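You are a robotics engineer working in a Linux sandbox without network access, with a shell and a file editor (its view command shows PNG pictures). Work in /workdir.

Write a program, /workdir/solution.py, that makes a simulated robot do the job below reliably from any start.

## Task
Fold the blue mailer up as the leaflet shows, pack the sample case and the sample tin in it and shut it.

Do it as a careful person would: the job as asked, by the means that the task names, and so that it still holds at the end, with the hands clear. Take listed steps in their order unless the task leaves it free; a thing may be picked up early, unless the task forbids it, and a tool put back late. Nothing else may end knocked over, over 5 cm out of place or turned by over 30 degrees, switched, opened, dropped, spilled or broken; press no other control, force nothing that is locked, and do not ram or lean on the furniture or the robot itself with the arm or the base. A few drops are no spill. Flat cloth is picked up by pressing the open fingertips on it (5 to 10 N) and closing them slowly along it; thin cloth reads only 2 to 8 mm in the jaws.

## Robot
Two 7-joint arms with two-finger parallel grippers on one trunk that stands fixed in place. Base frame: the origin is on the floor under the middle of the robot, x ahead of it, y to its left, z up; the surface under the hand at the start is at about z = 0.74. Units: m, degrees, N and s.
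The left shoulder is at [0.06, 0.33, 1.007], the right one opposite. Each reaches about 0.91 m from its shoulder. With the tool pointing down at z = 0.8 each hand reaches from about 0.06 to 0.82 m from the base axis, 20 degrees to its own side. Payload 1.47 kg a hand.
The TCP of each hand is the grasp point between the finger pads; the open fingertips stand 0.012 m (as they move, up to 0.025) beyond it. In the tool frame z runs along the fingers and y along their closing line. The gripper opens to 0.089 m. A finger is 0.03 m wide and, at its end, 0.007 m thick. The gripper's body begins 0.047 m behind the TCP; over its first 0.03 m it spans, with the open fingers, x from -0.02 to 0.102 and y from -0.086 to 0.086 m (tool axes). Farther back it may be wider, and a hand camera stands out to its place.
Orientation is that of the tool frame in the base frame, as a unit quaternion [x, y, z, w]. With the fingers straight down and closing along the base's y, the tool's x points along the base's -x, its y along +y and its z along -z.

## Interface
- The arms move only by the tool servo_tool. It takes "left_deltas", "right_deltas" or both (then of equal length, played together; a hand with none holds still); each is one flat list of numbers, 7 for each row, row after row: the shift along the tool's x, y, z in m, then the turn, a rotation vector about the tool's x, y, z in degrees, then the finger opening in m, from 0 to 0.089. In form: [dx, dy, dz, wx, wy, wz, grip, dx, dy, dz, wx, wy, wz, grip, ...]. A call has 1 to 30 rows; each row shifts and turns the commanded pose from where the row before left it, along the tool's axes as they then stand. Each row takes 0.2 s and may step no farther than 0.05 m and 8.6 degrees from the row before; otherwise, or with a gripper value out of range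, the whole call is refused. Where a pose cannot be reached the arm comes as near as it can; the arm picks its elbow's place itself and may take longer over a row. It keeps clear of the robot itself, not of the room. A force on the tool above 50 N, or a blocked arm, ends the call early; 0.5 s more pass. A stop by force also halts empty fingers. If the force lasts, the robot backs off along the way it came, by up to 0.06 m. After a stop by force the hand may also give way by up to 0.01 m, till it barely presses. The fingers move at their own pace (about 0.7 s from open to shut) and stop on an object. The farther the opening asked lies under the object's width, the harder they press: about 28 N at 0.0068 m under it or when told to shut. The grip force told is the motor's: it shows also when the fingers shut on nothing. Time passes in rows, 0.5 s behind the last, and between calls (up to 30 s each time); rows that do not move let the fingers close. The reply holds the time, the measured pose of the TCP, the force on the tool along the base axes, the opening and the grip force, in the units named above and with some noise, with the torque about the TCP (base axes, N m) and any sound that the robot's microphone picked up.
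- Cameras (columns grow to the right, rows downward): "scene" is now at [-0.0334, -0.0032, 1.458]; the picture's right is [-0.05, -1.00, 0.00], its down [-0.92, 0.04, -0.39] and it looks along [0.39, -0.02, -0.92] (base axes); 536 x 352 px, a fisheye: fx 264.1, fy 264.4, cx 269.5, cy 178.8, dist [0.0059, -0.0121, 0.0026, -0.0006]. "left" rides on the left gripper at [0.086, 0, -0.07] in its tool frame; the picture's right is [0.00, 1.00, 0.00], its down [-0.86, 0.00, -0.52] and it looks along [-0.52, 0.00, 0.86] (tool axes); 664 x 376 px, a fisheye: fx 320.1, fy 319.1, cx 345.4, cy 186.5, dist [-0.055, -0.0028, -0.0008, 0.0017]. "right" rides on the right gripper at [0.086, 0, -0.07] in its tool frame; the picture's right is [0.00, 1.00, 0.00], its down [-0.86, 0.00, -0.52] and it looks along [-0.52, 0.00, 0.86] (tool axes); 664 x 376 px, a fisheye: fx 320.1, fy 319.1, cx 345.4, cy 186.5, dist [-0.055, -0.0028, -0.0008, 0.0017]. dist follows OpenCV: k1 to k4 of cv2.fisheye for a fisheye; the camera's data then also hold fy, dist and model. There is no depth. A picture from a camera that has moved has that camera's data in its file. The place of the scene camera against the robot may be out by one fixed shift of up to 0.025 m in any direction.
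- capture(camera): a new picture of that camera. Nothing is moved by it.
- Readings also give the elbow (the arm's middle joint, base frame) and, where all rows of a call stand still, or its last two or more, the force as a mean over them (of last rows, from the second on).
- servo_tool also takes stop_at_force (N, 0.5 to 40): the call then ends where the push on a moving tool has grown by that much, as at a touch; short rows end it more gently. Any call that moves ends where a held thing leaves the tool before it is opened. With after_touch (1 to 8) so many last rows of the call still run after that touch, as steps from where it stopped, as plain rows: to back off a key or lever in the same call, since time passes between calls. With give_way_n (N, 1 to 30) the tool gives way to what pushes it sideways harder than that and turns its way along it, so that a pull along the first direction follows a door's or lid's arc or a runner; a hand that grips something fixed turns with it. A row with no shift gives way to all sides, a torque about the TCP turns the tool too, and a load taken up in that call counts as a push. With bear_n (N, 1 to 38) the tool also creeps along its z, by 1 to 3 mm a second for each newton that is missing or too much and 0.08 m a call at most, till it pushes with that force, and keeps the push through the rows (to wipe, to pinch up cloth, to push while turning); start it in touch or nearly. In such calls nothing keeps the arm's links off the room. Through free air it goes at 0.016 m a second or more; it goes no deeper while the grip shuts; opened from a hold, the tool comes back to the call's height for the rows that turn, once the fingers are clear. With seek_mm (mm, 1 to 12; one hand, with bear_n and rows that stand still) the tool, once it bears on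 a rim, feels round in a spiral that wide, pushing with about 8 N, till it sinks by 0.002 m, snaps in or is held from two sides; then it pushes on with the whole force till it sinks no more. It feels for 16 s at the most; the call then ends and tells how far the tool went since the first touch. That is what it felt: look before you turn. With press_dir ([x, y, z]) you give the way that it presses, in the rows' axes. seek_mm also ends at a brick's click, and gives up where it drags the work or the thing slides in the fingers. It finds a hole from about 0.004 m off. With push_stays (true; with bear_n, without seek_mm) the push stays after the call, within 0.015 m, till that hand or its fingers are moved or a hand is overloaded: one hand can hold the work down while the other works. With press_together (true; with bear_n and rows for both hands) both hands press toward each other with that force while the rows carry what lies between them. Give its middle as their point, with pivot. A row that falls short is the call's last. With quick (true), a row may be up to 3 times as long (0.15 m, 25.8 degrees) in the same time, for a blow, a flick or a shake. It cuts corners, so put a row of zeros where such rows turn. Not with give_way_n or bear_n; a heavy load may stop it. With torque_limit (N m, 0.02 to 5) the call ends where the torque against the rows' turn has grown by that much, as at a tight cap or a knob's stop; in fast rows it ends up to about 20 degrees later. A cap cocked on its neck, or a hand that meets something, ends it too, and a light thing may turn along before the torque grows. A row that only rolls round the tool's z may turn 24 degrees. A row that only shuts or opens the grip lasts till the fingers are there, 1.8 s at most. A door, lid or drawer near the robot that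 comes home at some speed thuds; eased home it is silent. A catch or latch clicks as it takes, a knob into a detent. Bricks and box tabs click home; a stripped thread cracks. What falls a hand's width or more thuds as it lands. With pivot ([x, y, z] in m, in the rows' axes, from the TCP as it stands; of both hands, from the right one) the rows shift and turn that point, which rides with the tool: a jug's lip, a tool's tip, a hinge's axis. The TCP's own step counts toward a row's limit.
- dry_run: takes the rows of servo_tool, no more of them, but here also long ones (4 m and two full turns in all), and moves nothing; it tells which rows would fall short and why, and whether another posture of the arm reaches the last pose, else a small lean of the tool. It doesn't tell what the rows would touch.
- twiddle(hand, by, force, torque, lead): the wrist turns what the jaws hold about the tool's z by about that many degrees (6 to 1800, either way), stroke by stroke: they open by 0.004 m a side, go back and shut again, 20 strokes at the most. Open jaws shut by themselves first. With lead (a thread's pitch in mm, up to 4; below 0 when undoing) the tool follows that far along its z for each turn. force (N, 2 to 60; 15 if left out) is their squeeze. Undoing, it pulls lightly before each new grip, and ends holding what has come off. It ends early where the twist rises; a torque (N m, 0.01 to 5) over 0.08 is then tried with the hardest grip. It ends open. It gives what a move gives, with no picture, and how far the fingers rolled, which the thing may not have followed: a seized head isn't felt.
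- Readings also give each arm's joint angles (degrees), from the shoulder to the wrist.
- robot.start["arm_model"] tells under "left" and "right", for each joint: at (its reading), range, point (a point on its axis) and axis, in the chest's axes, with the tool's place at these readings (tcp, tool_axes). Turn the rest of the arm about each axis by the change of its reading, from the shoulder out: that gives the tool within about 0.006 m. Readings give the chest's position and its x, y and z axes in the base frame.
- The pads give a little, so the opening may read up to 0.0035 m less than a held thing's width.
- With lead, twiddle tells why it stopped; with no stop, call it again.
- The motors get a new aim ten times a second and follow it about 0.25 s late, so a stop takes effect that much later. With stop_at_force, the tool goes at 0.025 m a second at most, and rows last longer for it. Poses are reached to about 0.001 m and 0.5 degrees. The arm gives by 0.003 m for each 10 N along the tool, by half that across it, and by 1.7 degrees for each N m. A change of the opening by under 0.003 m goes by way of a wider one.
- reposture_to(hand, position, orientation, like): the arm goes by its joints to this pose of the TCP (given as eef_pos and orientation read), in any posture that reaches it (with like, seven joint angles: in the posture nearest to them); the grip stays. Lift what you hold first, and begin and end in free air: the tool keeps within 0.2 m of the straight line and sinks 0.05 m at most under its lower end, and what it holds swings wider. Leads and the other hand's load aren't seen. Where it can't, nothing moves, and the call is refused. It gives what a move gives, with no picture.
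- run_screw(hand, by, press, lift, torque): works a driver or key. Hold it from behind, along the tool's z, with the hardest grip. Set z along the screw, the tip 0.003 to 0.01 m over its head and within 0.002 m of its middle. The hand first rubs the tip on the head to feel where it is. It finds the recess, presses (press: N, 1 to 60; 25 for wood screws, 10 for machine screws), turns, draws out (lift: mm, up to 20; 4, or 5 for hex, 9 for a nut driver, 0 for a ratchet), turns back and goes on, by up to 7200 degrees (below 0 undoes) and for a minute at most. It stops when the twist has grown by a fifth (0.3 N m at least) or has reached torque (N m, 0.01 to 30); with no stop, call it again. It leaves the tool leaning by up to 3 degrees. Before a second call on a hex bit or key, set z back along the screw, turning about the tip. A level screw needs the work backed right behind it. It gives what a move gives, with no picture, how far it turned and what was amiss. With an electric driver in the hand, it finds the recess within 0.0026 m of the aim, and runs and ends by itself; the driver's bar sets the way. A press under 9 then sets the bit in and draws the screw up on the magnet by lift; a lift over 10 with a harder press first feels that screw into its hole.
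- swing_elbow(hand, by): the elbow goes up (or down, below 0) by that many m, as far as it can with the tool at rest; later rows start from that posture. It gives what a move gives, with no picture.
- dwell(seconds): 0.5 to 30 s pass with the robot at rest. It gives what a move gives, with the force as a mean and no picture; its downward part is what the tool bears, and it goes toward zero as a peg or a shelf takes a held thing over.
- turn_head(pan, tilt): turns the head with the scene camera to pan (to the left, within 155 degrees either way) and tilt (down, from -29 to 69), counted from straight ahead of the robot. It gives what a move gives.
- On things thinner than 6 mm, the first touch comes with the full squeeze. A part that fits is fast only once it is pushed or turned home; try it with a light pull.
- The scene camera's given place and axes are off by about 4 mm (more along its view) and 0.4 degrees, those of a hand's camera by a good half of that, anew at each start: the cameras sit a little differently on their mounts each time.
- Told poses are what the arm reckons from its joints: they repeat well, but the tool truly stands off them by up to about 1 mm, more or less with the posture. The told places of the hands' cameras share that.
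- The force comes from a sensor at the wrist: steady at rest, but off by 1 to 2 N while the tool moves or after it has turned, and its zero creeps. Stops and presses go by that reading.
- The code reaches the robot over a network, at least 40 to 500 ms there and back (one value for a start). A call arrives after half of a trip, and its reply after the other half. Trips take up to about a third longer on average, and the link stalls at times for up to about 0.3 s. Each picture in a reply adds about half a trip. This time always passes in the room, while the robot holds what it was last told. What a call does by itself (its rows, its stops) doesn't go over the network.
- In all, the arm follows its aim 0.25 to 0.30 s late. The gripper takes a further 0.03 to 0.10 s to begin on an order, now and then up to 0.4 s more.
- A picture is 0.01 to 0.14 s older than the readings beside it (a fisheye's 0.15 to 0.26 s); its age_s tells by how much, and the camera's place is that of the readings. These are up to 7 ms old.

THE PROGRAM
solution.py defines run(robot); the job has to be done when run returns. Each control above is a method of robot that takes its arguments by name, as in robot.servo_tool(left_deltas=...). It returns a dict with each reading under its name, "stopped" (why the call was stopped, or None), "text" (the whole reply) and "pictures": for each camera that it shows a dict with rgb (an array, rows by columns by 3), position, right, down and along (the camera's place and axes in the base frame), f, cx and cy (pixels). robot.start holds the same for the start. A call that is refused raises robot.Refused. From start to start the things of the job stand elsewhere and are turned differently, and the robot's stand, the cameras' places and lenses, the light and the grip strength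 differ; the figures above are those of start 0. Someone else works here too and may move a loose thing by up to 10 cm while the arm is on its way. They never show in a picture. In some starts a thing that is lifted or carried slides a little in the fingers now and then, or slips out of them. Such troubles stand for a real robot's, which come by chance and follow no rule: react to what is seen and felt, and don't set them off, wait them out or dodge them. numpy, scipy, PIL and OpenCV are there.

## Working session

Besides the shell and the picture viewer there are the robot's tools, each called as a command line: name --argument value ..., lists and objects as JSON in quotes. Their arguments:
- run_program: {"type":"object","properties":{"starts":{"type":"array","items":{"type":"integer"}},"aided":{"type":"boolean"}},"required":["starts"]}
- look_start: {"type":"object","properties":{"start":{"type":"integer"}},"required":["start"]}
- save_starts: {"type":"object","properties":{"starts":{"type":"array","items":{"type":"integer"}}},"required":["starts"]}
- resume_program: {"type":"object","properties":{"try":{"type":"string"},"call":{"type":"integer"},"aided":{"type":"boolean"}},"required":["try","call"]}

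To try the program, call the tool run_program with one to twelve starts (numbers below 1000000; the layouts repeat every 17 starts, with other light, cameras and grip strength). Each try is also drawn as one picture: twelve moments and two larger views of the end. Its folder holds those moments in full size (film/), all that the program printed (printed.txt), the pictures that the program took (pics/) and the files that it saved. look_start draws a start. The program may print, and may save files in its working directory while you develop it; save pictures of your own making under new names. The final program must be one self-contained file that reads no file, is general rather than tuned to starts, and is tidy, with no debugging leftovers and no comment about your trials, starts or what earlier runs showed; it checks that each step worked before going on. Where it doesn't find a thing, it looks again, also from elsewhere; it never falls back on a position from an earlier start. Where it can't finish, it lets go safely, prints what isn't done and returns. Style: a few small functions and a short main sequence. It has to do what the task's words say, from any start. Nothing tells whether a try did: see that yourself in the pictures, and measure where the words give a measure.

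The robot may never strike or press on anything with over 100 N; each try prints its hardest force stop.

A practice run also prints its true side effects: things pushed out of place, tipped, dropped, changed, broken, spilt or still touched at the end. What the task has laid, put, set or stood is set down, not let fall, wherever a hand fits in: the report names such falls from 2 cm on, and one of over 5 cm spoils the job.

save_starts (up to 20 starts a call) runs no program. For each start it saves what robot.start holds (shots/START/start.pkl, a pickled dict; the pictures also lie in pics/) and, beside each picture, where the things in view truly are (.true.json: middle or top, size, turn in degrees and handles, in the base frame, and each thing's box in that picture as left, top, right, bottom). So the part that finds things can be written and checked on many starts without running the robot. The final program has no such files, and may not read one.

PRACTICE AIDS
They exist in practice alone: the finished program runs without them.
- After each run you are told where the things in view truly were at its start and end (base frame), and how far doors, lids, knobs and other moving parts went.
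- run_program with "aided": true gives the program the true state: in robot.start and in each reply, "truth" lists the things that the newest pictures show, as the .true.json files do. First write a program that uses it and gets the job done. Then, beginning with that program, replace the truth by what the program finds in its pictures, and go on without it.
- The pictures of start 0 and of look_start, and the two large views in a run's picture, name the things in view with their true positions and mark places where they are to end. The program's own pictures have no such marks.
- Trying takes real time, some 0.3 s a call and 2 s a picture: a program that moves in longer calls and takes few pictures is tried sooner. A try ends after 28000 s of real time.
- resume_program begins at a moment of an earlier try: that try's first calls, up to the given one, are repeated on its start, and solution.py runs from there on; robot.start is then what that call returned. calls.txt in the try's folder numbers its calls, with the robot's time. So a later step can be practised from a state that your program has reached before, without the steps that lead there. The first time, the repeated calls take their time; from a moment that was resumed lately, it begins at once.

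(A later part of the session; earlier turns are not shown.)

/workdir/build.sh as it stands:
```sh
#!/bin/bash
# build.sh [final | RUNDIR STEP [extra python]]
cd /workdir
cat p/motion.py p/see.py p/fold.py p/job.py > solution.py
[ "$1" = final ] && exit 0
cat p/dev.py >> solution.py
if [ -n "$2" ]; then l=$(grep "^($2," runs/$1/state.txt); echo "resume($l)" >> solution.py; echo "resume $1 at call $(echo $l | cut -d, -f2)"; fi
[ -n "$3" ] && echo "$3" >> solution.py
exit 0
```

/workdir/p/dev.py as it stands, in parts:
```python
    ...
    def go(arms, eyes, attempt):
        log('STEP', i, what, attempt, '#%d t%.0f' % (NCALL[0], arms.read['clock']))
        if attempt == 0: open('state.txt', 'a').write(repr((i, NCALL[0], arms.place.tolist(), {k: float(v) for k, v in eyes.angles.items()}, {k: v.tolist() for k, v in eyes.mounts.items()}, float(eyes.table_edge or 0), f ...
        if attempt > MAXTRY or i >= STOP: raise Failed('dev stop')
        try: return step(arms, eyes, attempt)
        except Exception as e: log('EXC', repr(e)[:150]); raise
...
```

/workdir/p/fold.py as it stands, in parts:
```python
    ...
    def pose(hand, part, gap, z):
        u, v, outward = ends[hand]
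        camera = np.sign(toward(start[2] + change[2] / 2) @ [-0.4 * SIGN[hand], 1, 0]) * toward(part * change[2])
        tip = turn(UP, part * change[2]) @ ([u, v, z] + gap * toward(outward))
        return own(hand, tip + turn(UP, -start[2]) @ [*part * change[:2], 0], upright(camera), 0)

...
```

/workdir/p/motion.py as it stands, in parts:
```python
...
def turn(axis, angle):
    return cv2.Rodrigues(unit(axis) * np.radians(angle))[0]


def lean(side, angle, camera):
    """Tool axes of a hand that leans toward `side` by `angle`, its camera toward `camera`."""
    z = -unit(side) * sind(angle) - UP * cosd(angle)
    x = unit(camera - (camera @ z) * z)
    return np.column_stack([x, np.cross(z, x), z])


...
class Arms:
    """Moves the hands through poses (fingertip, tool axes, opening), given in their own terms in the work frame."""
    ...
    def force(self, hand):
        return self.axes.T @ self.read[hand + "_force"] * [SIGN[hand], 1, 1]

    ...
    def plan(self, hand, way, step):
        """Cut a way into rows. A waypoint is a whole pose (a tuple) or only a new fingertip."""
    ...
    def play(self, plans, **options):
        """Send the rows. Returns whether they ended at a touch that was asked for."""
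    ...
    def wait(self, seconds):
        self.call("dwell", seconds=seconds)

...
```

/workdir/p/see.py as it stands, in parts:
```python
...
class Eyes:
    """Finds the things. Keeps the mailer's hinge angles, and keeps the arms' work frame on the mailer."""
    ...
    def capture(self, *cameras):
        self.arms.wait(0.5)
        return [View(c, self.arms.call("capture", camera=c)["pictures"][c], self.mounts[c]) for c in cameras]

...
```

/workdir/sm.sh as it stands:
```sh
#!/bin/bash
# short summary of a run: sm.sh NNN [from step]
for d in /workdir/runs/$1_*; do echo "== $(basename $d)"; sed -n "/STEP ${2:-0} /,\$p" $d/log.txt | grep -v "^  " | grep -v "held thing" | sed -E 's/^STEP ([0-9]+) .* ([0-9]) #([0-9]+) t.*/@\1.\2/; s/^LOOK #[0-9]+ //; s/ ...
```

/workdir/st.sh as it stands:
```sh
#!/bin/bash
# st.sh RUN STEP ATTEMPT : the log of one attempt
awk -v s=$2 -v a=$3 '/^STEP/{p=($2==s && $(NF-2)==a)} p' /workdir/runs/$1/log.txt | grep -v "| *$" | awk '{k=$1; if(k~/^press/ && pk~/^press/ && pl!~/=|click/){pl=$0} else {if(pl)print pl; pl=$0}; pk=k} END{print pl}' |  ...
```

```bash
cd /workdir && ./sm.sh 035 14 260; ./st.sh 035_start9 15 0; echo; ./st.sh 035_start5 15 0; echo; ./st.sh 035_start5 14 0
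```

```text
== 035_start0
@14.0 2,525,0 rbe=90 rfe=90 ro=88 rt=90 ri=90;@15.0 4,523,-0 lbe=90 lfe=90 lo=89 lt=90 li=90;@16.0 13,523,-6 lid=-26 lw=71;@16.1 14,523,-6 lid=-28 lw=89;@17.0 2,530,6 bad0.016 back=93 lid=-7 rw=56;@17.1 -1,531,5 bad0.019 lid=-11 rw=101;@18.0 -3,539,5 lid=-36 tuck=55;@19.0 EXC Blocked('the sample slipped out of the fingers') -3,538,5 ;@19.1 -9,543,8 ;@20.0 -8,544,6 lw=86;@21.0 -6,541,6 lid=37 tuck=62;@22.0 -4,539,7 lid=91 tuck=91 ;
== 035_start3
@14.0 -1,525,-0 rbe=90 rfe=90 ro=89 rt=87 ri=90;@15.0 1,525,-1 lbe=90 lfe=90 lo=91 lt=90 li=90;@16.0 13,528,-9 lid=3 lw=61;@16.1 13,528,-9 lid=1 lw=100;@17.0 12,527,-9 bad0.013 lid=1 rw=96;@18.0 13,527,-9 lid=-29 tuck=59 rw=101;@19.0 EXC Blocked('the sample slipped out of the fingers') 12,528,-9 ;@19.1 ! 510 pick_up stopped in row 8 (right hand): the force on the tool passed its limit at 50 N (the reading | 510 pick_up stops so far: 1, the hardest at 50 N | 511 take_stock stops so far: 1, the hardest at 50 N EXC Blocked('stopped in row 8 (right hand): ;@19.2 | 517 stand_back stops so far: 1, the hardest at 50 N | 518 capture stops so far: 1, the hardest at 50 N | 521 pick_up stops so far: 1, the hardest at 50 N | 522 capture stops so far: 1, the hardest at 50 N | 524 pick_up stops so far: 1, the hardest at 5;@19.3 | 531 stand_back stops so far: 1, the hardest at 50 N ;
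== 035_start5
@14.0 1,555,2 rbe=90 rfe=90 ro=90 rt=87 ri=90;@15.0 0,551,0 lbe=93 lfe=1 lo=53 lt=109 li=101;@15.1 EXC Blocked('the hand found nothing to press on') 1,549,-0 bad0.017 ;@15.2 0,545,-1 bad0.010 front=83 lbe=88 lfe=95 lo=52 lt=103 li=110;@15.3 ;
== 035_start7
@14.0 0,524,-1 rbe=90 rfe=90 ro=89 rt=90 ri=90;@15.0 1,520,-0 lbe=90 lfe=90 lo=90 lt=90 li=90;@16.0 3,517,-1 lid=-15 lw=97;@17.0 2,517,-1 lid=-10 rw=94;@18.0 3,518,0 bad0.018 lid=-41 tuck=59;@19.0 5,517,-0 bad0.013 ;@20.0 6,518,-0 bad0.020 lw=93;@21.0 7,514,1 lid=35 tuck=64;@22.0 8,514,1 lid=79 tuck=97;@22.1 9,514,1 lid=89 tuck=91 ;
== 035_start9
@14.0 4,487,2 rbe=90 rfe=90 ro=89 rt=90 ri=90;@15.0 5,486,1 lbe=90 lfe=101 lo=52 lt=51 li=55;@15.1 EXC Blocked('the hand found nothing to press on') -65,484,-6 ;@15.2 -68,485,-8 lbe=65 lfe=101 lo=52 lt=51 li=52;@15.3 ;
STEP 15 lock the left side wall 0 #349
pin_side #350 R 90,1,78 F0,0,1 g0 | -2,0,0 
pin_side #351 R 90,1,67 F1,-0,1 g0 | -2,0,0 
press #356 R 89,1,65 F2,-2,18 g0 | -2,0,0 
roll_side #359 L 229,-1,75 F0,1,0 g0 R 89,1,65 F1,-2,18 g0 | -2,0,-0 
roll_side #360 L 164,-1,70 F1,1,1 g0 R 89,1,65 F1,-2,18 g0 | -2,0,-0 lo=43 
roll_side #361 L 76,-0,27 F4,1,4 g41 R 89,1,65 F1,0,17 g0 | -1,0,-0 lo=90 lt=97 li=45 
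roll_side #362 L 88,-0,28 F1,-0,7 g17 R 89,1,65 F1,0,17 g0 | -1,0,0 lbe=90 lfe=89 lt=77 li=92 
roll_side #363 L 89,-0,28 F2,-1,8 g16 R 89,1,65 F1,0,17 g0 | -1,0,0 lt=73 li=99 
roll_side #364 L 89,-1,90 F0,0,0 g30 R 89,1,65 F1,0,17 g0 | -1,0,0 lo=51 lt=52 li=58 
seat_tabs #365 L 87,9,92 F0,0,1 g0 R 89,1,65 F1,0,17 g0 | -1,0,0 
seat_tabs #366 L 87,9,74 F0,0,1 g0 R 89,1,65 F1,-0,18 g0 | -1,0,0 lt=55 li=62 
press #368 L 86,9,71 F3,-3,16 g0 R 89,1,65 F1,1,17 g0 | -1,0,0 lfe=92 lt=53 li=66 
press #369 L 85,9,70 F1,-4,22 g0 R 89,1,65 F1,1,17 g0 | -1,0,0 lfe=96 lt=50 li=69 
press #370 L 85,9,70 F1,-2,24 g0 R 89,1,65 F1,0,17 g0 | -1,0,0 lbe=92 lo=53 
press #371 L 85,9,70 F1,-3,27 g0 R 89,1,65 F1,1,16 g0 | -1,0,0 lfe=99 lt=48 li=71 
seat_tabs #372 L 84,9,70 F0,-2,26 g0 R 89,1,65 F1,0,16 g0 | -1,0,0 lbe=97 lfe=103 
seat_tabs #373 L 87,9,100 F0,0,1 g0 R 89,1,65 F1,0,18 g0 | -1,0,0 lbe=92 lfe=94 lo=51 li=58 
seat_tabs #374 L 87,-21,92 F0,0,1 g0 R 89,1,65 F1,-0,17 g0 | -1,0,0 
seat_tabs #375 L 87,-20,73 F0,0,1 g0 R 89,1,65 F1,-0,17 g0 | -1,0,0 lt=56 li=62 
press #376 L 86,-21,71 F1,-2,7 g0 R 89,1,65 F1,-0,17 g0 | -1,0,0 lfe=96 
press #377 L 86,-21,71 F4,-5,19 g0 R 89,1,65 F1,0,16 g0 | -1,0,-0 lbe=95 lfe=100 lt=52 li=67 
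press #378 L 86,-21,70 F2,-3,22 g0 R 89,1,65 F1,0,16 g0 | -1,0,-0 lbe=98 lfe=102 
press #379 L 85,-21,70 F1,-2,26 g0 R 89,1,65 F1,0,16 g0 | -1,0,-0 lt=50 li=69 
seat_tabs #380 L 85,-21,70 F1,-2,26 g0 R 89,1,65 F1,0,16 g0 | -1,0,-0 lbe=101 lfe=105 lo=53 
seat_tabs #381 L 87,-21,100 F0,0,0 g0 R 89,1,65 F1,-0,17 g0 | -1,0,-0 lbe=92 lfe=94 li=58 
seat_tabs #382 L 87,29,92 F0,-0,1 g0 R 89,1,65 F0,-0,18 g0 | -1,0,-0 
seat_tabs #383 L 87,29,75 F0,-0,1 g0 R 89,1,65 F1,-0,17 g0 | -1,0,-0 lo=51 lt=55 li=61 
press #385 L 86,29,71 F2,-5,15 g0 R 89,1,65 F1,1,17 g0 | -1,0,-0 lfe=97 li=65 
press #386 L 86,29,71 F2,-4,20 g0 R 89,1,65 F0,1,17 g0 | -1,1,-0 lbe=94 lfe=99 lt=52 li=68 
press #387 L 85,29,70 F1,-3,23 g0 R 89,1,65 F1,1,16 g0 | -1,1,-0 lbe=96 
press #388 L 85,29,71 F1,-1,26 g0 R 89,1,65 F1,1,16 g0 | -1,1,-0 lfe=101 lo=52 lt=50 li=70 
seat_tabs #389 L 85,29,70 F0,-1,25 g0 R 89,1,65 F1,1,16 g0 | -1,1,-0 lbe=99 lfe=103 
seat_tabs #390 L 88,29,100 F0,-0,0 g0 R 89,1,65 F1,0,17 g0 | -1,1,-0 lbe=92 lfe=94 li=58 
LOOK #396 5,486,1 bad0.000 2s lbe=90 lfe=101 lo=52 lt=51 li=55 ERR 1.0,-0.1,-0.1 lfe+7 ri+4

STEP 15 lock the left side wall 0 #321
pin_side #322 R 90,-0,78 F-1,-1,-1 g0 | -1,-2,0 
pin_side #323 R 91,-0,66 F-1,-1,-1 g0 | -1,-2,0 
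press #329 R 89,0,65 F1,-1,18 g0 | -2,-1,-0 
roll_side #332 L 230,0,75 F0,1,0 g0 R 89,0,65 F1,-1,18 g0 | -2,-1,-0 
roll_side #333 L 165,-1,70 F1,0,0 g0 R 89,0,65 F1,-1,18 g0 | -2,-1,-0 
roll_side #334 L 77,-0,27 F3,0,3 g40 R 89,0,65 F1,-1,18 g0 | -2,-1,-0 lo=90 lt=23 li=121 
roll_side #335 L 92,-1,26 F4,0,0 g10 R 89,0,65 F1,-1,17 g0 | -2,-1,-0 lbe=90 lfe=90 lt=54 li=124 
roll_side #336 L 92,-1,26 F4,0,0 g9 R 89,0,65 F1,-1,18 g0 | -2,-1,-0 lt=59 li=121 
roll_side #337 L 90,-1,91 F0,0,-0 g30 R 89,0,65 F0,-0,17 g0 | -2,-1,-0 lo=52 lt=31 li=70 
seat_tabs #338 L 88,8,92 F0,-0,0 g0 R 89,0,65 F0,-1,18 g0 | -2,-1,-0 lo=46 
seat_tabs #339 L 88,8,74 F-0,0,0 g0 R 89,0,65 F0,-1,18 g0 | -2,-1,-0 lo=41 lt=34 li=87 
press #340 L 87,9,72 F-0,-1,4 g0 R 89,0,65 F0,-0,17 g0 | -2,-1,-0 li=89 
press #342 L 87,10,71 F2,-5,18 g0 R 89,0,66 F0,0,17 g0 | -2,-1,-0 lfe=92 
press #343 L 87,10,71 F2,-3,22 g0 R 89,0,66 F0,0,17 g0 | -2,-1,-0 lbe=93 lfe=94 
press #345 L 87,10,71 F-0,-1,25 g0 R 89,0,66 F0,0,17 g0 | -2,-1,-0 lbe=94 
press #346 L 87,9,71 F1,-2,27 g0 R 89,0,66 F0,0,17 g0 | -2,-1,-0 lfe=96 
seat_tabs #347 L 87,10,71 F1,-2,27 g0 R 89,0,66 F0,0,17 g0 | -2,-1,-0 lbe=99 lfe=99 
seat_tabs #348 L 88,9,100 F0,0,0 g0 R 89,0,65 F0,-1,17 g0 | -2,-1,-0 lbe=91 lfe=93 lt=31 li=70 
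seat_tabs #349 L 87,-21,92 F0,-0,0 g0 R 89,0,65 F1,-1,17 g0 | -2,-1,-0 
seat_tabs #350 L 88,-21,74 F0,-0,0 g0 R 89,0,65 F1,-1,18 g0 | -2,-1,-0 lo=36 li=80 
press #351 L 88,-21,70 F0,-0,1 g0 R 89,0,65 F1,-1,18 g0 | -2,-1,-0 lo=35 lt=32 li=84 
press #352 L 88,-21,66 F1,-1,4 g0 R 89,0,65 F0,-0,17 g0 | -2,-1,-0 lo=33 li=86 
press #353 L 87,-19,65 F0,1,9 g0 R 89,0,65 F0,-1,18 g0 | -2,-1,-0 front=90 
press #354 L 87,-18,63 F0,0,14 g0 R 89,0,65 F0,-0,17 g0 | -2,-1,-0 lt=34 li=89 
press #355 L 86,-19,58 F1,-4,15 g0 R 88,-0,66 F-0,0,17 g0 | -3,-1,-0 lfe=86 lo=31 lt=36 li=92 
seat_tabs #356 L 86,-19,58 F1,-4,15 g0 R 88,-0,66 F-0,0,17 g0 | -3,-1,-0 
seat_tabs #357 L 88,-21,100 F0,-0,0 g0 R 88,-0,65 F-1,-0,17 g0 | -3,-1,-0 lo=40 lt=31 li=70 
seat_tabs #358 L 87,28,92 F0,-0,0 g0 R 88,-0,65 F-1,-1,18 g0 | -3,-1,-0 
seat_tabs #359 L 87,29,75 F0,0,1 g0 R 88,-0,65 F-0,-1,17 g0 | -3,-1,-0 lo=36 li=79 
press #360 L 88,29,69 F0,-0,0 g0 R 88,-0,65 F-0,-0,17 g0 | -3,-1,-0 lo=34 lt=33 li=84 
press #361 L 88,29,65 F-0,0,0 g0 R 88,-0,65 F-0,-1,18 g0 | -3,-1,-0 li=88 
press #362 L 88,29,61 F-0,0,2 g0 R 88,-0,65 F-0,-1,17 g0 | -3,-1,-0 lo=30 li=91 
press #363 L 88,30,59 F1,-3,9 g0 R 88,-0,66 F-0,-0,17 g0 | -3,-1,-0 lt=35 
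press #364 L 87,30,58 F2,-4,16 g0 R 88,-0,66 F-1,0,17 g0 | -3,-1,-0 
seat_tabs #365 L 87,30,58 F1,-4,15 g0 R 88,-0,66 F-0,0,17 g0 | -3,-1,-0 lbe=92 
seat_tabs #366 L 88,29,100 F1,0,-0 g0 R 88,-0,65 F-0,-1,18 g0 | -3,-1,-0 lbe=90 lo=40 lt=31 li=70 
LOOK #372 0,551,0 bad0.009 4s lbe=93 lfe=1 lo=53 lt=109 li=101 ERR 0.2,1.0,-0.3 lfe-85 lo+12 lt+79 li+32 rt-6 ri+4

STEP 14 lock the right side wall 0 #285
pin_base #286 L 63,-1,102 F-0,0,1 g0 | -2,-0,0 
pin_base #287 L 62,-0,22 F-0,1,1 g0 | -2,-0,0 
pin_base #288 L 63,-0,6 F-0,0,0 g0 | -2,-0,0 
press #295 L 61,1,3 F1,-1,23 g0 | -1,2,-0 
roll_side #298 L 61,1,3 F1,-1,23 g0 R 230,1,75 F-0,-1,-2 g0 | -1,2,-0 
roll_side #299 L 61,1,3 F1,-1,23 g0 R 165,-0,70 F-1,-1,-2 g0 | -1,2,-0 ro=42 
roll_side #300 L 61,1,3 F1,-1,22 g0 R 74,-1,26 F-1,-0,1 g40 | -1,2,0 ro=90 rt=99 ri=45 
roll_side #301 L 61,1,3 F0,-0,22 g0 R 89,-0,28 F-1,-3,4 g9 | -1,2,0 rt=74 ri=107 
roll_side #302 L 61,1,3 F0,-1,22 g0 R 90,-0,28 F-1,-2,4 g9 | -1,2,0 
roll_side #303 L 61,1,3 F1,-1,22 g0 R 90,-1,89 F-0,-1,-1 g30 | -1,2,0 rt=76 ri=104 
seat_tabs #304 L 61,1,3 F0,-1,23 g0 R 88,9,92 F-1,-1,-1 g0 | -1,2,0 
seat_tabs #305 L 61,1,3 F1,-1,23 g0 R 88,10,73 F-0,-1,-1 g0 | -1,2,0 
press #306 L 61,1,3 F0,-0,22 g0 R 87,9,72 F-1,-2,4 g0 | -1,2,0 rt=81 ri=98 click, click
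press #308 L 61,1,3 F0,0,22 g0 R 86,10,71 F1,-3,18 g0 | -1,2,0 rt=85 ri=95 
press #309 L 61,1,3 F0,0,22 g0 R 86,9,71 F1,-3,21 g0 | -1,2,0 rt=89 ri=91 
press #310 L 61,1,3 F-0,0,22 g0 R 86,10,70 F0,-2,24 g0 | -1,2,0 rt=94 ri=87 
press #312 L 61,1,3 F-0,0,22 g0 R 86,9,70 F1,-1,26 g0 | -1,2,0 
seat_tabs #313 L 61,2,3 F-0,0,22 g0 R 86,9,70 F1,-1,26 g0 | -1,2,0 
seat_tabs #314 L 61,1,3 F0,-1,22 g0 R 88,10,100 F-0,-1,-1 g0 | -1,2,0 
LOOK #321 1,555,2 bad0.000 2s rbe=90 rfe=90 ro=90 rt=87 ri=90 ERR 1.5,1.3,-0.0 li-4 rt-6 ri+4
```

```bash
cd /workdir && cat > /tmp/x.py <<'EOF'
def run(robot):
    arms = Arms(robot); eyes = Eyes(arms); hand='left'
    def outer(u, z, tilt, opening):
        axes = turn(U, 20 * (1 - tilt / 70)) @ lean(U, tilt, V)
        return np.array([u, 0, z]) - axes[:, 1] * opening / 2, axes, opening
    arms.go(hand, outer(235, 120, 55, 0), outer(230, 75, 55, 0))
    arms.go(hand, outer(165, 70, 55, 0), step=12)
    rows = arms.plan(hand, [outer(*w) for w in ((135, 80, 55, 0), (115, 60, 50, 25), (99, 63, 45, 25), (98, 60, 35, 27), (96.5, 61, 20, 25), (96, 58, 0, 25), (96, 19, 0, 26))], 6)
    for i in range(0, len(rows), 2):
        arms.play({hand: rows[i:i+2]})
    for g in (22, 16, 12, 8, 4, 0, 0):
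        arms.go(hand, outer(min(96, 91.5 + g / 2), 22 - g / 8, 0, g))
    arms.wait(3)
    eyes.capture('left', 'right')
    tip, axes, g = arms.pose(hand)
    arms.go(hand, ([90, 0, 22], lean(-V, 20, V), 11), ([90, 0, 22], lean(-V, 32, V), 11))
    for z in (20, 18, 16, 14, 12, 10, 8, 6):
        arms.go(hand, [90, 0, z], step=2)
        if arms.force(hand)[2] > 28: break
    eyes.capture('left', 'right')
    arms.wait(3)
    arms.go(hand, outer(105, 26, 0, 30), outer(105, 90, 0, 30), step=20)
EOF
./build.sh 035_start5 15 "$(cat /tmp/x.py)"
```

```text
resume 035_start5 at call  321
```

resume_program --try "035_start5" --call 331 --aided true

```text
start 5: the program ran to its end; ended at 737 s after 42 calls; force stops 0; side effects: sample mailer right roll is still touched; picture: runs/037_start5/film.png
truly, at the start (base frame, m): blue mailer middle [0.574, -0.057, 0.741], turned -73.0 degrees; sample case middle [0.767, -0.424, 0.749], turned -123.0 degrees; blue mailer inside top [0.578, -0.056, 0.743], turned -73.0 degrees; sample tin middle [0.767, 0.364, 0.749], turned -154.0 degrees
truly, at the end (base frame, m): blue mailer middle [0.555, 0.001, 0.741], turned -89.0 degrees; sample case middle [0.62, -0.48, 0.749], turned -123.0 degrees; blue mailer inside top [0.559, 0.001, 0.743], turned -89.0 degrees; sample tin middle [0.621, 0.48, 0.749], turned -154.0 degrees; blue mailer right wall top middle [0.557, -0.088, 0.804], turned to 93.8 degrees (shut 90.0, open 0.0); blue mailer left wall top middle [0.552, 0.091, 0.805], turned to 81.9 degrees (shut 90.0, open 0.0); blue mailer right outer wall middle [0.557, -0.092, 0.773], turned to 90.4 degrees (shut 90.0, open 0.0); blue mailer right inner wall middle [0.557, -0.085, 0.773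], turned to 85.5 degrees (shut 90.0, open 0.0); blue mailer right back ear middle [0.588, -0.088, 0.772], turned to 90.0 degrees (shut 90.0, open 0.0); blue mailer right front ear middle [0.525, -0.09, 0.772], turned to 90.1 degrees (shut 90.0, open 0.0); blue mailer left inner wall middle [0.552, 0.087, 0.774], turned to 97.4 degrees (shut 90.0, open 0.0); blue mailer left outer wall middle [0.552, 0.094, 0.773], turned to 89.6 degrees (shut 90.0, open 0.0); blue mailer right lid wing middle [0.638, -0.101, 0.851], turned to 18.0 degrees (shut 90.0, open 0.0); blue mailer left back ear middle [0.583, 0.092, 0.772], turned to 89.5 degrees (shut 90.0, open 0.0); blue mailer left lid wing middle [0.634, 0.107, 0.85], turned to 15.3 degrees (shut 90.0, open 0.0); blue mailer back wall middle [0.609, 0.002, 0.773], turned to 88.8 degrees (shut 90.0, open 0.0)
truly, parts that move: blue mailer right wall top turns from 90 (shut) to 0 (open) degrees: 93.7 at the start, 93.7 to 93.8 on the way, 93.8 at the end; blue mailer right outer wall turns from 90 (shut) to 0 (open) degrees: 90.4 at the start, 90.4 to 90.4 on the way, 90.4 at the end; blue mailer right inner wall turns from 90 (shut) to 0 (open) degrees: 85.6 at the start, 85.5 to 85.6 on the way, 85.5 at the end; blue mailer right back ear turns from 90 (shut) to 0 (open) degrees: 90 at the start, 90 to 90 on the way, 90 at the end; blue mailer right front ear turns from 90 (shut) to 0 (open) degrees: 90 at the start, 90 to 90.1 on the way, 90.1 at the end; blue mailer right lid wing turns from 90 (shut) to 0 (open) degrees: 18.1 at the start, 18 to 18.1 on the way, 18 at the end; blue mailer back wall turns from 90 (shut) to 0 (open) degrees: 88.8 at the start, 88.8 to 88.8 on the way, 88.8 at the end; blue mailer front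 wall turns from 90 (shut) to 0 (open) degrees: 88.1 at the start, 87.8 to 88.1 on the way, 87.8 at the end
```

```bash
cd /workdir && cat runs/037_start5/log.txt | sed -E 's/^  //; s/:[0-9]+ #/ #/; s/ t[0-9]+//' | cut -c1-140
```

```text
run #322 L 230,0,75 F0,0,1 g0 R 89,0,65 F1,-1,18 g0 | -2,-1,-0 lt=1 li=24 rw=18 rt=94 ri=86 
run #323 L 165,-0,69 F1,0,0 g0 R 89,0,65 F0,-1,18 g0 | -2,-1,-0 lfe=92 lo=42 
run #324 L 156,-0,72 F1,0,0 g0 R 89,0,65 F1,-0,17 g0 | -2,-1,-0 lo=48 
run #325 L 146,-1,76 F1,0,0 g0 R 89,0,65 F1,-0,18 g0 | -2,-1,-0 lo=54 
run #326 L 135,-0,79 F1,1,0 g0 R 89,0,65 F1,-1,18 g0 | -2,-1,-0 lo=61 
run #327 L 125,-1,75 F1,1,1 g10 R 89,0,65 F1,-1,18 g0 | -2,-1,-0 lo=71 
run #328 L 114,-1,71 F1,0,0 g20 R 89,0,65 F1,-1,18 g0 | -2,-1,-0 lo=81 
run #329 L 103,-2,70 F2,0,0 g25 R 89,0,65 F1,-1,18 g0 | -2,-1,-0 lo=90 lt=4 li=25 
run #330 L 92,-1,72 F3,-0,2 g26 R 89,0,65 F1,-1,18 g0 | -2,-1,-0 lt=11 li=38 
run #331 L 87,-0,71 F3,-0,7 g28 R 89,0,65 F1,-0,17 g0 | -2,-1,-0 lt=19 li=48 
run #332 L 85,-0,70 F2,-0,6 g27 R 89,0,65 F1,-0,18 g0 | -2,-1,-0 lt=34 li=50 
run #333 L 84,-0,67 F4,-1,7 g28 R 89,0,65 F1,-0,18 g0 | -2,-1,-0 lt=48 
run #334 L 84,0,63 F4,-3,7 g27 R 89,0,65 F0,-0,17 g0 | -2,-1,-0 lt=72 li=46 
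run #335 L 84,0,55 F4,-1,5 g26 R 89,0,65 F1,-1,18 g0 | -2,-1,-0 lt=96 li=41 
run #336 L 84,0,43 F3,0,4 g26 R 89,0,65 F1,-1,17 g0 | -2,-1,-0 lt=99 li=48 
run #337 L 84,-0,31 F3,1,4 g26 R 89,0,65 F1,-1,17 g0 | -2,-1,-0 li=56 
run #338 L 83,-1,19 F1,-1,3 g28 R 89,0,65 F1,-1,17 g0 | -2,-1,-0 li=60 
run #339 L 85,-1,19 F-1,-2,2 g26 R 89,0,65 F1,-1,17 g0 | -2,-1,-0 lbe=89 lfe=90 lt=97 li=64 
run #340 L 88,-0,21 F-0,1,2 g20 R 89,0,65 F1,-1,18 g0 | -2,-0,-0 lt=82 li=85 
run #341 L 89,-0,22 F-0,-1,4 g17 R 89,0,65 F1,-1,18 g0 | -2,-0,-0 lt=75 li=97 
run #342 L 93,-0,22 F1,1,3 g10 R 89,0,65 F0,-1,17 g0 | -2,-1,-0 li=107 
run #343 L 93,-0,22 F2,0,3 g10 R 89,0,65 F0,-0,17 g0 | -2,-1,-0 
run #344 L 93,-0,22 F2,1,3 g10 R 89,0,65 F1,-1,17 g0 | -2,-1,-0 
run #345 L 93,-0,22 F2,1,3 g10 R 89,0,65 F0,-1,18 g0 | -2,-1,-0 
run #346 L 93,-0,22 F2,0,3 g10 R 89,0,65 F1,-1,17 g0 | -2,-1,-0 
run #350 L 92,-1,21 F3,-1,1 g11 R 89,0,65 F1,-0,17 g0 | -2,-1,-0 lt=77 li=102 
run #351 L 92,-1,20 F3,-1,2 g11 R 89,0,65 F1,-0,17 g0 | -2,-1,-0 
run #352 L 92,-0,18 F3,-1,1 g11 R 89,0,65 F1,-1,18 g0 | -2,-1,-0 
run #353 L 92,-0,16 F3,-0,2 g11 R 89,0,65 F1,-1,18 g0 | -2,-1,-0 lt=79 li=100 
run #354 L 92,-0,14 F4,-0,2 g11 R 89,0,65 F1,-1,17 g0 | -2,-1,-0 
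run #355 L 92,0,14 F4,-2,6 g11 R 89,0,65 F1,0,17 g0 | -2,-1,-0 
run #356 L 92,0,14 F4,-3,9 g11 R 89,0,65 F0,-0,17 g0 | -2,-1,-0 click, click
run #357 L 91,0,14 F5,-4,13 g12 R 89,0,66 F0,-0,17 g0 | -2,-1,-0 
run #358 L 91,0,13 F6,-3,16 g12 R 89,0,66 F1,0,17 g0 | -2,-1,-0 
run #362 L 91,0,13 F5,-3,16 g12 R 89,0,66 F1,0,17 g0 | -2,-0,-1 lt=81 li=98 
run #363 L 91,-0,90 F1,-0,0 g30 R 89,0,65 F1,-1,18 g0 | -2,0,-1 
```

```bash
cd /workdir; ./st.sh 035_start3 19 0 200; ./st.sh 035_start3 19 1 200 | head -14; ./st.sh 035_start0 19 0 200; ./st.sh 035_start0 19 1 200; grep -h "held thing" runs/03[1-5]*/log.txt | grep -E "put_aside|pack|set_down|pick_up|clear" | cut -c1-120; grep -l -E "^! [0-9]+ (put_aside|pack|set_down)" runs/03[1-5]*/log.txt
```

```text
STEP 19 pack the case 0 #486
match case left 0.46 465,621,3
match case right 0.88 479,621,9
match case right 0.88 482,622,9
pack #496 R 289,47,19 F0,0,0 g45 | -1,-2,-0 
pack #497 R 76,5,94 F-1,-0,0 g35 | -1,-2,-0 thud
! 497 pack stopped in row 26 (right hand): the held thing left the tool; the commanded pose is now th
take_stock #498 R 77,5,94 F0,0,0 g35 | -1,-2,-0 
pack #499 R 31,5,95 F0,0,0 g35 | -1,-2,-0 
EXC Blocked('the sample slipped out of the fingers')
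LOOK #505 12,528,-9 bad0.005 1s  ERR 0.3,2.3,0.1 rt-7 ri+4
STEP 19 pack the case 1 #505
match case left 0.01 165,535,63
match case right 0.89 153,513,81
! 510 pick_up stopped in row 8 (right hand): the force on the tool passed its limit at 50 N (the reading
| 510 pick_up stops so far: 1, the hardest at 50 N
| 511 take_stock stops so far: 1, the hardest at 50 N
EXC Blocked('stopped in row 8 (right hand): the force on the tool passed its limit at 50 N (the readings are from after the stop); the commanded pose is n
| 512 stand_back stops so far: 1, the hardest at 50 N
| 513 capture stops so far: 1, the hardest at 50 N
LOOK #516 11,527,-9 bad0.004 1s  ERR 0.7,2.0,0.1 rt-7
STEP 19 pack the case 0 #478
capture #482 | 1,-2,-0 lid=-34 
match case left 0.52 469,619,51
match case right 0.90 479,621,54
match case right 0.89 480,620,54
pack #488 R 398,23,20 F-1,-0,-0 g35 | 1,-2,-0 
! 488 pack stopped in row 16 (right hand): the held thing left the tool; the commanded pose is now th
take_stock #489 R 398,24,21 F-0,-0,0 g35 | 1,-2,-0 
pack #490 R 190,4,95 F3,0,-0 g35 | 1,-2,-0 
pack #491 R 31,5,96 F3,1,-0 g35 | 1,-2,-0 
EXC Blocked('the sample slipped out of the fingers')
LOOK #498 -3,538,5 bad0.006 1s  ERR -1.1,0.7,0.1 lt-7
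STEP 19 pack the case 1 #498
match case left 0.55 407,605,99
match case right 0.90 417,607,105
match case right 0.90 418,608,105
pack #508 R 217,5,46 F3,0,-1 g45 | 1,-1,-0 
pack #509 R 32,5,95 F3,0,-1 g45 | -9,2,3 
set_down #510 R 31,5,21 F0,0,0 g45 | -9,2,3 
set_down #511 R 31,4,13 F-0,-0,-0 g45 | -6,3,3 
take_stock #512 R 31,4,13 F-0,-0,-0 g45 | -6,3,3 
open_jaws #513 R 31,4,13 F-1,-0,3 g52 | -5,3,2 
set_down #514 R 31,4,102 F0,0,-0 g52 | -4,3,3 
LOOK #520 -9,543,8 bad0.006 2s  ERR -1.1,1.7,-0.1 back+4 lt-7
match case left 0.42 33,543,93
match case right 0.72 25,545,93
! 51 put_aside stopped in row 13 (left hand): the held thing left the tool; the commanded pose is now the
! 488 pack stopped in row 16 (right hand): the held thing left the tool; the commanded pose is now th
! 497 pack stopped in row 26 (right hand): the held thing left the tool; the commanded pose is now th
runs/032_start5/log.txt
runs/035_start0/log.txt
runs/035_start3/log.txt
```

View /workdir/runs/035_start3/film.png

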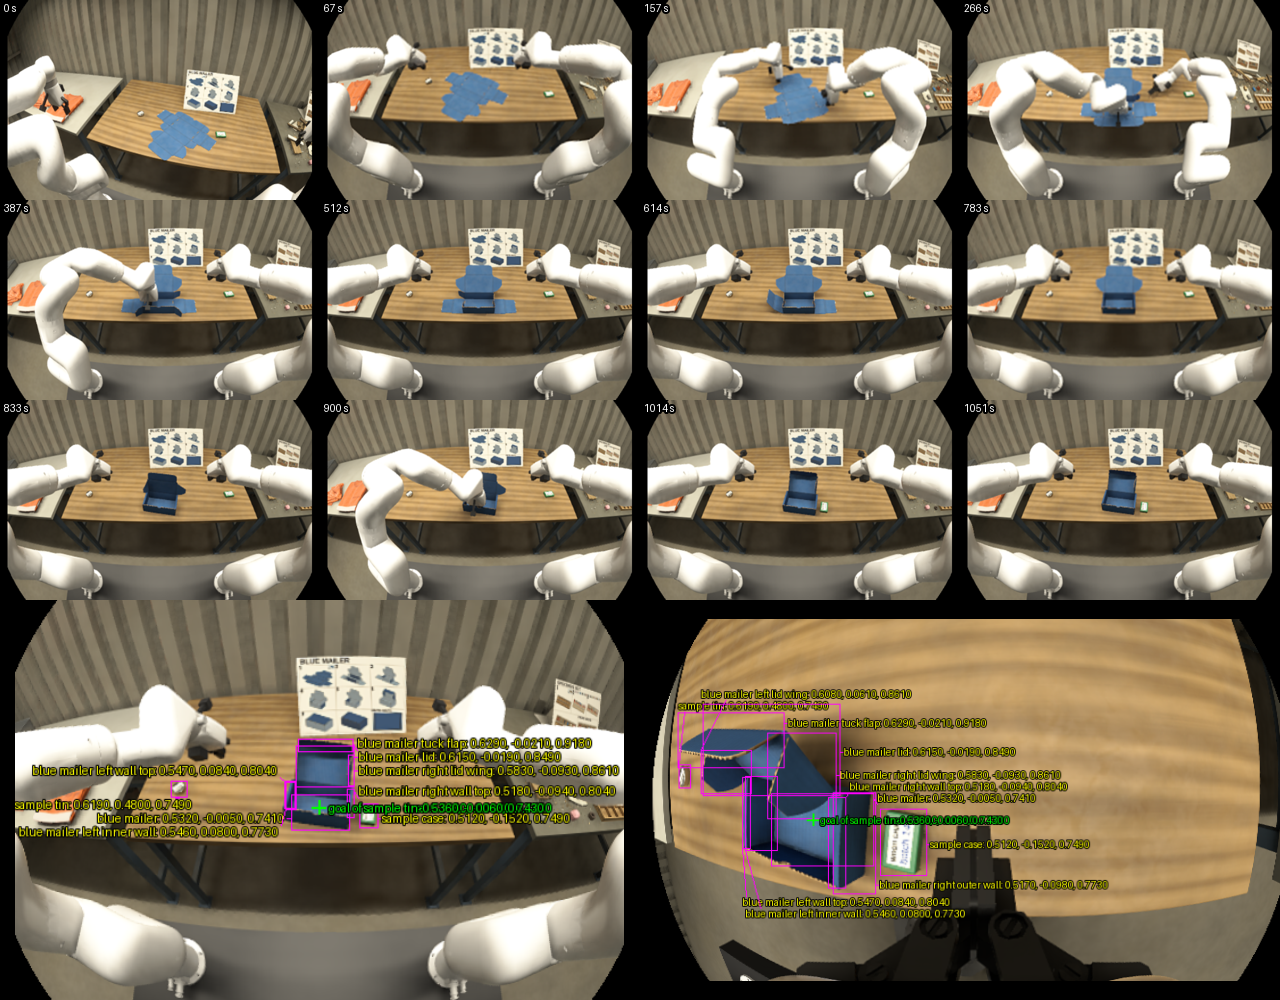

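```bash
cd /workdir && for s in 0 7; do for k in "16 0" "16 1" "17 0" "20 0" "21 0" "22 0"; do ./st.sh 035_start$s $k 130 | grep -v -E "^(match|press|pin_)"; done; done
```

```text
STEP 16 fold in the left wing 0 #359
fold_flap_in #371 L 108,124,101 F-0,1,-0 g0 R 20,-16,5 F2,-1,22 g0 | 1,-0,0 
fold_flap_in #372 L 116,49,102 F1,2,-0 g15 R 20,-16,5 F2,-1,22 g0 | 1,-0,0 back=89 lw=45 
fold_flap_in #373 L 87,38,101 F5,2,-0 g38 R 21,-16,5 F2,-0,22 g0 | 2,0,-1 lw=89 
fold_flap_in #374 L 74,42,99 F1,1,-1 g26 R 23,-14,6 F2,-0,3 g0 | 9,4,-5 lw=94 
! 374 fold_flap_in stopped in row 4 (left hand): the held thing left the tool; the commanded pose is now the 
take_stock #375 L 73,41,100 F0,0,-1 g26 R 23,-14,5 F3,0,2 g0 | 10,4,-5 
fold_flap_in #376 L 55,50,103 F1,-0,-1 g10 R 23,-14,5 F5,3,24 g0 | 10,3,-6 lw=124 
fold_flap_in #377 L 55,50,103 F1,-0,0 g10 R 23,-14,5 F5,3,24 g0 | 10,3,-6 
fold_flap_in #378 L 154,36,122 F-0,0,-0 g34 R 23,-15,5 F5,2,24 g0 | 10,3,-6 lw=71 
stand_back #379 |  lid=-29 
LOOK #385 13,523,-6 bad0.001 2s lid=-26 lw=71 ERR -0.1,-0.7,0.2 lt-5 li+4
STEP 16 fold in the left wing 1 #385
fold_flap_in #397 L 108,123,101 F-0,0,-0 g0 R 19,-16,5 F1,-1,22 g0 | 0,1,-0 
fold_flap_in #398 L 114,47,102 F-1,1,-0 g16 R 19,-16,5 F1,-1,22 g0 | 0,1,-0 
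fold_flap_in #399 L 80,37,102 F1,1,-0 g37 R 19,-16,5 F1,-1,22 g0 | 0,1,-0 lw=112 
fold_flap_in #400 L 55,50,101 F1,-1,0 g8 R 20,-16,5 F1,-1,22 g0 | 0,1,-0 lid=-32 lw=154 
fold_flap_in #401 L 55,50,101 F1,-1,-0 g8 R 20,-16,5 F1,-0,22 g0 | 1,1,0 
fold_flap_in #402 L 155,36,121 F-0,0,-1 g34 R 20,-16,5 F1,-0,22 g0 | 1,1,0 lw=90 
LOOK #408 14,523,-6 bad0.000 2s lid=-28 lw=89 ERR -0.6,-0.3,-0.0 lt-6 li+4
STEP 17 fold in the right wing 0 #408
fold_flap_in #420 L 19,-17,4 F1,-1,22 g0 R 107,125,102 F1,-1,1 g0 | 1,1,0 
fold_flap_in #421 L 19,-17,4 F1,-1,22 g0 R 115,49,101 F2,1,-0 g15 | 1,1,0 rw=45 
fold_flap_in #422 L 20,-17,4 F2,0,21 g0 R 87,40,101 F7,0,1 g40 | 0,2,1 back=90 rw=92 
fold_flap_in #423 L 25,-13,4 F8,4,22 g0 R 64,56,100 F10,2,-0 g10 | -13,11,12 rw=106 
fold_flap_in #424 L 25,-14,4 F8,3,22 g0 R 63,55,100 F10,3,-1 g10 | -13,10,12 rw=108 
fold_flap_in #425 L 25,-14,4 F7,3,23 g0 R 156,38,122 F1,-1,0 g34 | -13,10,12 rw=62 
stand_back #426 |  lid=-4 
LOOK #431 2,530,6 bad0.016 2s back=93 lid=-7 rw=56 ERR 0.2,-0.6,-0.6 lt-5 rw-6
STEP 20 pack the tin 0 #524
pack #534 L 176,2,96 F-0,0,-1 g51 | 1,-2,0 
pack #535 L 37,2,96 F-0,0,-1 g51 | 3,0,-1 
set_down #536 L 36,2,21 F-0,0,-0 g51 | 3,0,-1 lw=85 
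set_down #537 L 36,2,4 F-0,0,0 g51 | 3,0,-1 
take_stock #538 L 36,2,4 F-0,0,0 g51 | 3,0,-1 
open_jaws #539 L 36,2,3 F0,-1,2 g59 | 2,1,-2 
set_down #540 L 37,2,94 F-0,0,-0 g59 | 1,1,-2 
LOOK #546 -8,544,6 bad0.007 1s lw=86 ERR -1.1,-0.2,0.0 lt-6
STEP 21 lower the lid 0 #550
lower_lid #560 L 97,0,62 F5,-3,18 g0 R 50,159,135 F-3,-0,0 g0 | 1,1,-0 
lower_lid #561 L 97,1,62 F4,-2,17 g0 R 1,-16,102 F-1,0,2 g0 | 2,1,-0 lid=66 tuck=63 lw=89 
lower_lid #562 L 97,1,62 F4,-2,17 g0 R 1,-16,102 F-2,-0,2 g0 | 2,1,-0 
lower_lid #563 L 97,1,62 F3,-1,16 g0 R 1,58,157 F-2,-0,0 g0 | 2,1,-0 lid=38 
LOOK #568 -6,541,6 bad0.000 2s lid=37 tuck=62 ERR 0.2,-2.0,-0.1 lt-6
STEP 22 shut the lid 0 #568
tuck_lid_in #579 L 96,0,62 F4,-2,18 g0 R -0,-18,154 F-2,-1,0 g55 | 1,3,-0 
tuck_lid_in #580 L 96,1,62 F3,-1,19 g0 R 0,-15,77 F-2,1,3 g66 | 1,3,-0 lid=64 tuck=104 
tuck_lid_in #581 L 96,1,62 F3,-1,18 g0 R 0,-33,74 F-1,0,4 g80 | 1,2,-0 lid=91 tuck=88 
tuck_lid_in #582 L 96,1,63 F3,-1,18 g0 R -0,-33,73 F-1,1,3 g80 | 1,2,-0 
tuck_lid_in #583 L 96,1,63 F3,-1,18 g0 R 0,-34,93 F-2,-0,0 g80 | 1,2,-0 
LOOK #588 -4,539,7 bad0.000 2s lid=91 tuck=91
STEP 16 fold in the left wing 0 #385
fold_flap_in #399 L 107,124,103 F1,0,-1 g0 R 20,-18,5 F0,-1,22 g0 | -0,-2,-0 
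fold_flap_in #400 L 115,48,102 F2,1,-0 g15 R 20,-18,5 F0,-1,23 g0 | -0,-2,-0 back=91 lid=-10 lw=42 
fold_flap_in #401 L 85,38,103 F5,2,-1 g37 R 20,-18,5 F1,-2,24 g0 | 0,-2,-1 lid=-5 lw=96 
fold_flap_in #402 L 55,51,102 F3,1,-1 g14 R 20,-18,5 F1,-1,23 g0 | 0,-2,-1 lw=162 
fold_flap_in #403 L 54,51,103 F-0,0,-1 g9 R 20,-18,5 F1,-1,23 g0 | 0,-2,-1 lw=169 
fold_flap_in #404 L 155,37,122 F0,-0,-0 g35 R 20,-18,5 F1,-1,23 g0 | 0,-2,-1 lid=-15 lw=100 
LOOK #410 3,517,-1 bad0.003 2s lid=-15 lw=97 ERR 1.1,0.4,-0.1 lt-4 li+4 rt-4 ri+4

STEP 17 fold in the right wing 0 #410
fold_flap_in #423 L 19,-16,5 F0,-0,22 g0 R 108,124,103 F1,-1,1 g0 | -1,-0,0 
fold_flap_in #424 L 19,-16,5 F0,-0,23 g0 R 115,48,103 F1,1,-0 g16 | -1,-0,0 lid=-4 rw=40 
fold_flap_in #425 L 19,-16,5 F0,0,23 g0 R 83,36,103 F1,0,1 g43 | -1,-0,0 lid=-3 rw=98 
fold_flap_in #426 L 19,-16,5 F-0,1,22 g0 R 57,51,103 F2,1,0 g11 | -1,-0,0 rw=163 
fold_flap_in #427 L 19,-16,5 F0,-0,23 g0 R 56,50,103 F2,1,1 g10 | -1,-0,0 rw=166 
fold_flap_in #428 L 19,-16,5 F0,-0,22 g0 R 155,36,123 F-0,-1,1 g34 | -1,-0,0 lid=-13 rw=97 
LOOK #434 2,517,-1 bad0.006 2s lid=-10 rw=94 ERR 0.7,1.2,0.2 lt-4 li+4 rt-4 ri+4
STEP 20 pack the tin 0 #481
pack #491 L 196,1,83 F-1,-0,-1 g52 | -0,-1,0 
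pack #492 L 36,1,95 F-1,0,-0 g52 | -0,-1,0 
set_down #493 L 36,0,20 F-0,0,-1 g52 | -0,-1,0 lw=95 
set_down #494 L 36,2,4 F0,0,0 g52 | -0,-1,0 
take_stock #495 L 36,0,4 F0,-0,0 g52 | -0,-1,0 
open_jaws #496 L 36,1,3 F-0,-1,3 g59 | -0,-1,0 
set_down #497 L 37,0,93 F-0,-0,-0 g59 | -0,-1,0 
LOOK #503 6,518,-0 bad0.020 2s lw=93 ERR 0.6,1.7,-0.1 back+4 lid-4 tuck-4 lt-4 li+4 ri+4
STEP 21 lower the lid 0 #507
lower_lid #517 L 98,2,63 F3,-2,18 g0 R 50,160,136 F0,1,1 g0 | -1,-2,0 
lower_lid #518 L 98,2,63 F3,-2,18 g0 R 1,-15,103 F1,3,2 g0 | -0,-2,-0 back=91 lid=65 tuck=63 
lower_lid #519 L 98,2,63 F3,-2,17 g0 R 1,-15,102 F1,2,3 g0 | -0,-2,-0 
lower_lid #520 L 98,2,63 F3,-2,18 g0 R 0,59,157 F1,1,0 g0 | -0,-2,-0 lid=38 
LOOK #525 7,514,1 bad0.000 1s lid=35 tuck=64 ERR 1.0,-0.2,-0.3 lt-4 ri+4
STEP 22 shut the lid 0 #525
tuck_lid_in #535 L 97,2,63 F4,-3,18 g0 R -1,-17,155 F1,0,-0 g55 | -1,1,0 
tuck_lid_in #536 L 97,2,63 F3,-2,17 g0 R -0,-14,76 F1,-2,2 g64 | -1,1,0 lid=66 tuck=110 
tuck_lid_in #537 L 97,2,63 F3,-2,18 g0 R -0,-28,79 F2,5,7 g82 | -1,1,0 lid=80 tuck=99 lw=99 
tuck_lid_in #538 L 97,2,63 F3,-2,18 g0 R -0,-29,78 F2,4,6 g82 | -0,1,0 
tuck_lid_in #539 L 97,2,63 F3,-2,17 g0 R -0,-35,94 F1,0,-0 g80 | -0,1,0 
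LOOK #544 8,514,1 bad0.000 2s lid=79 tuck=97
```

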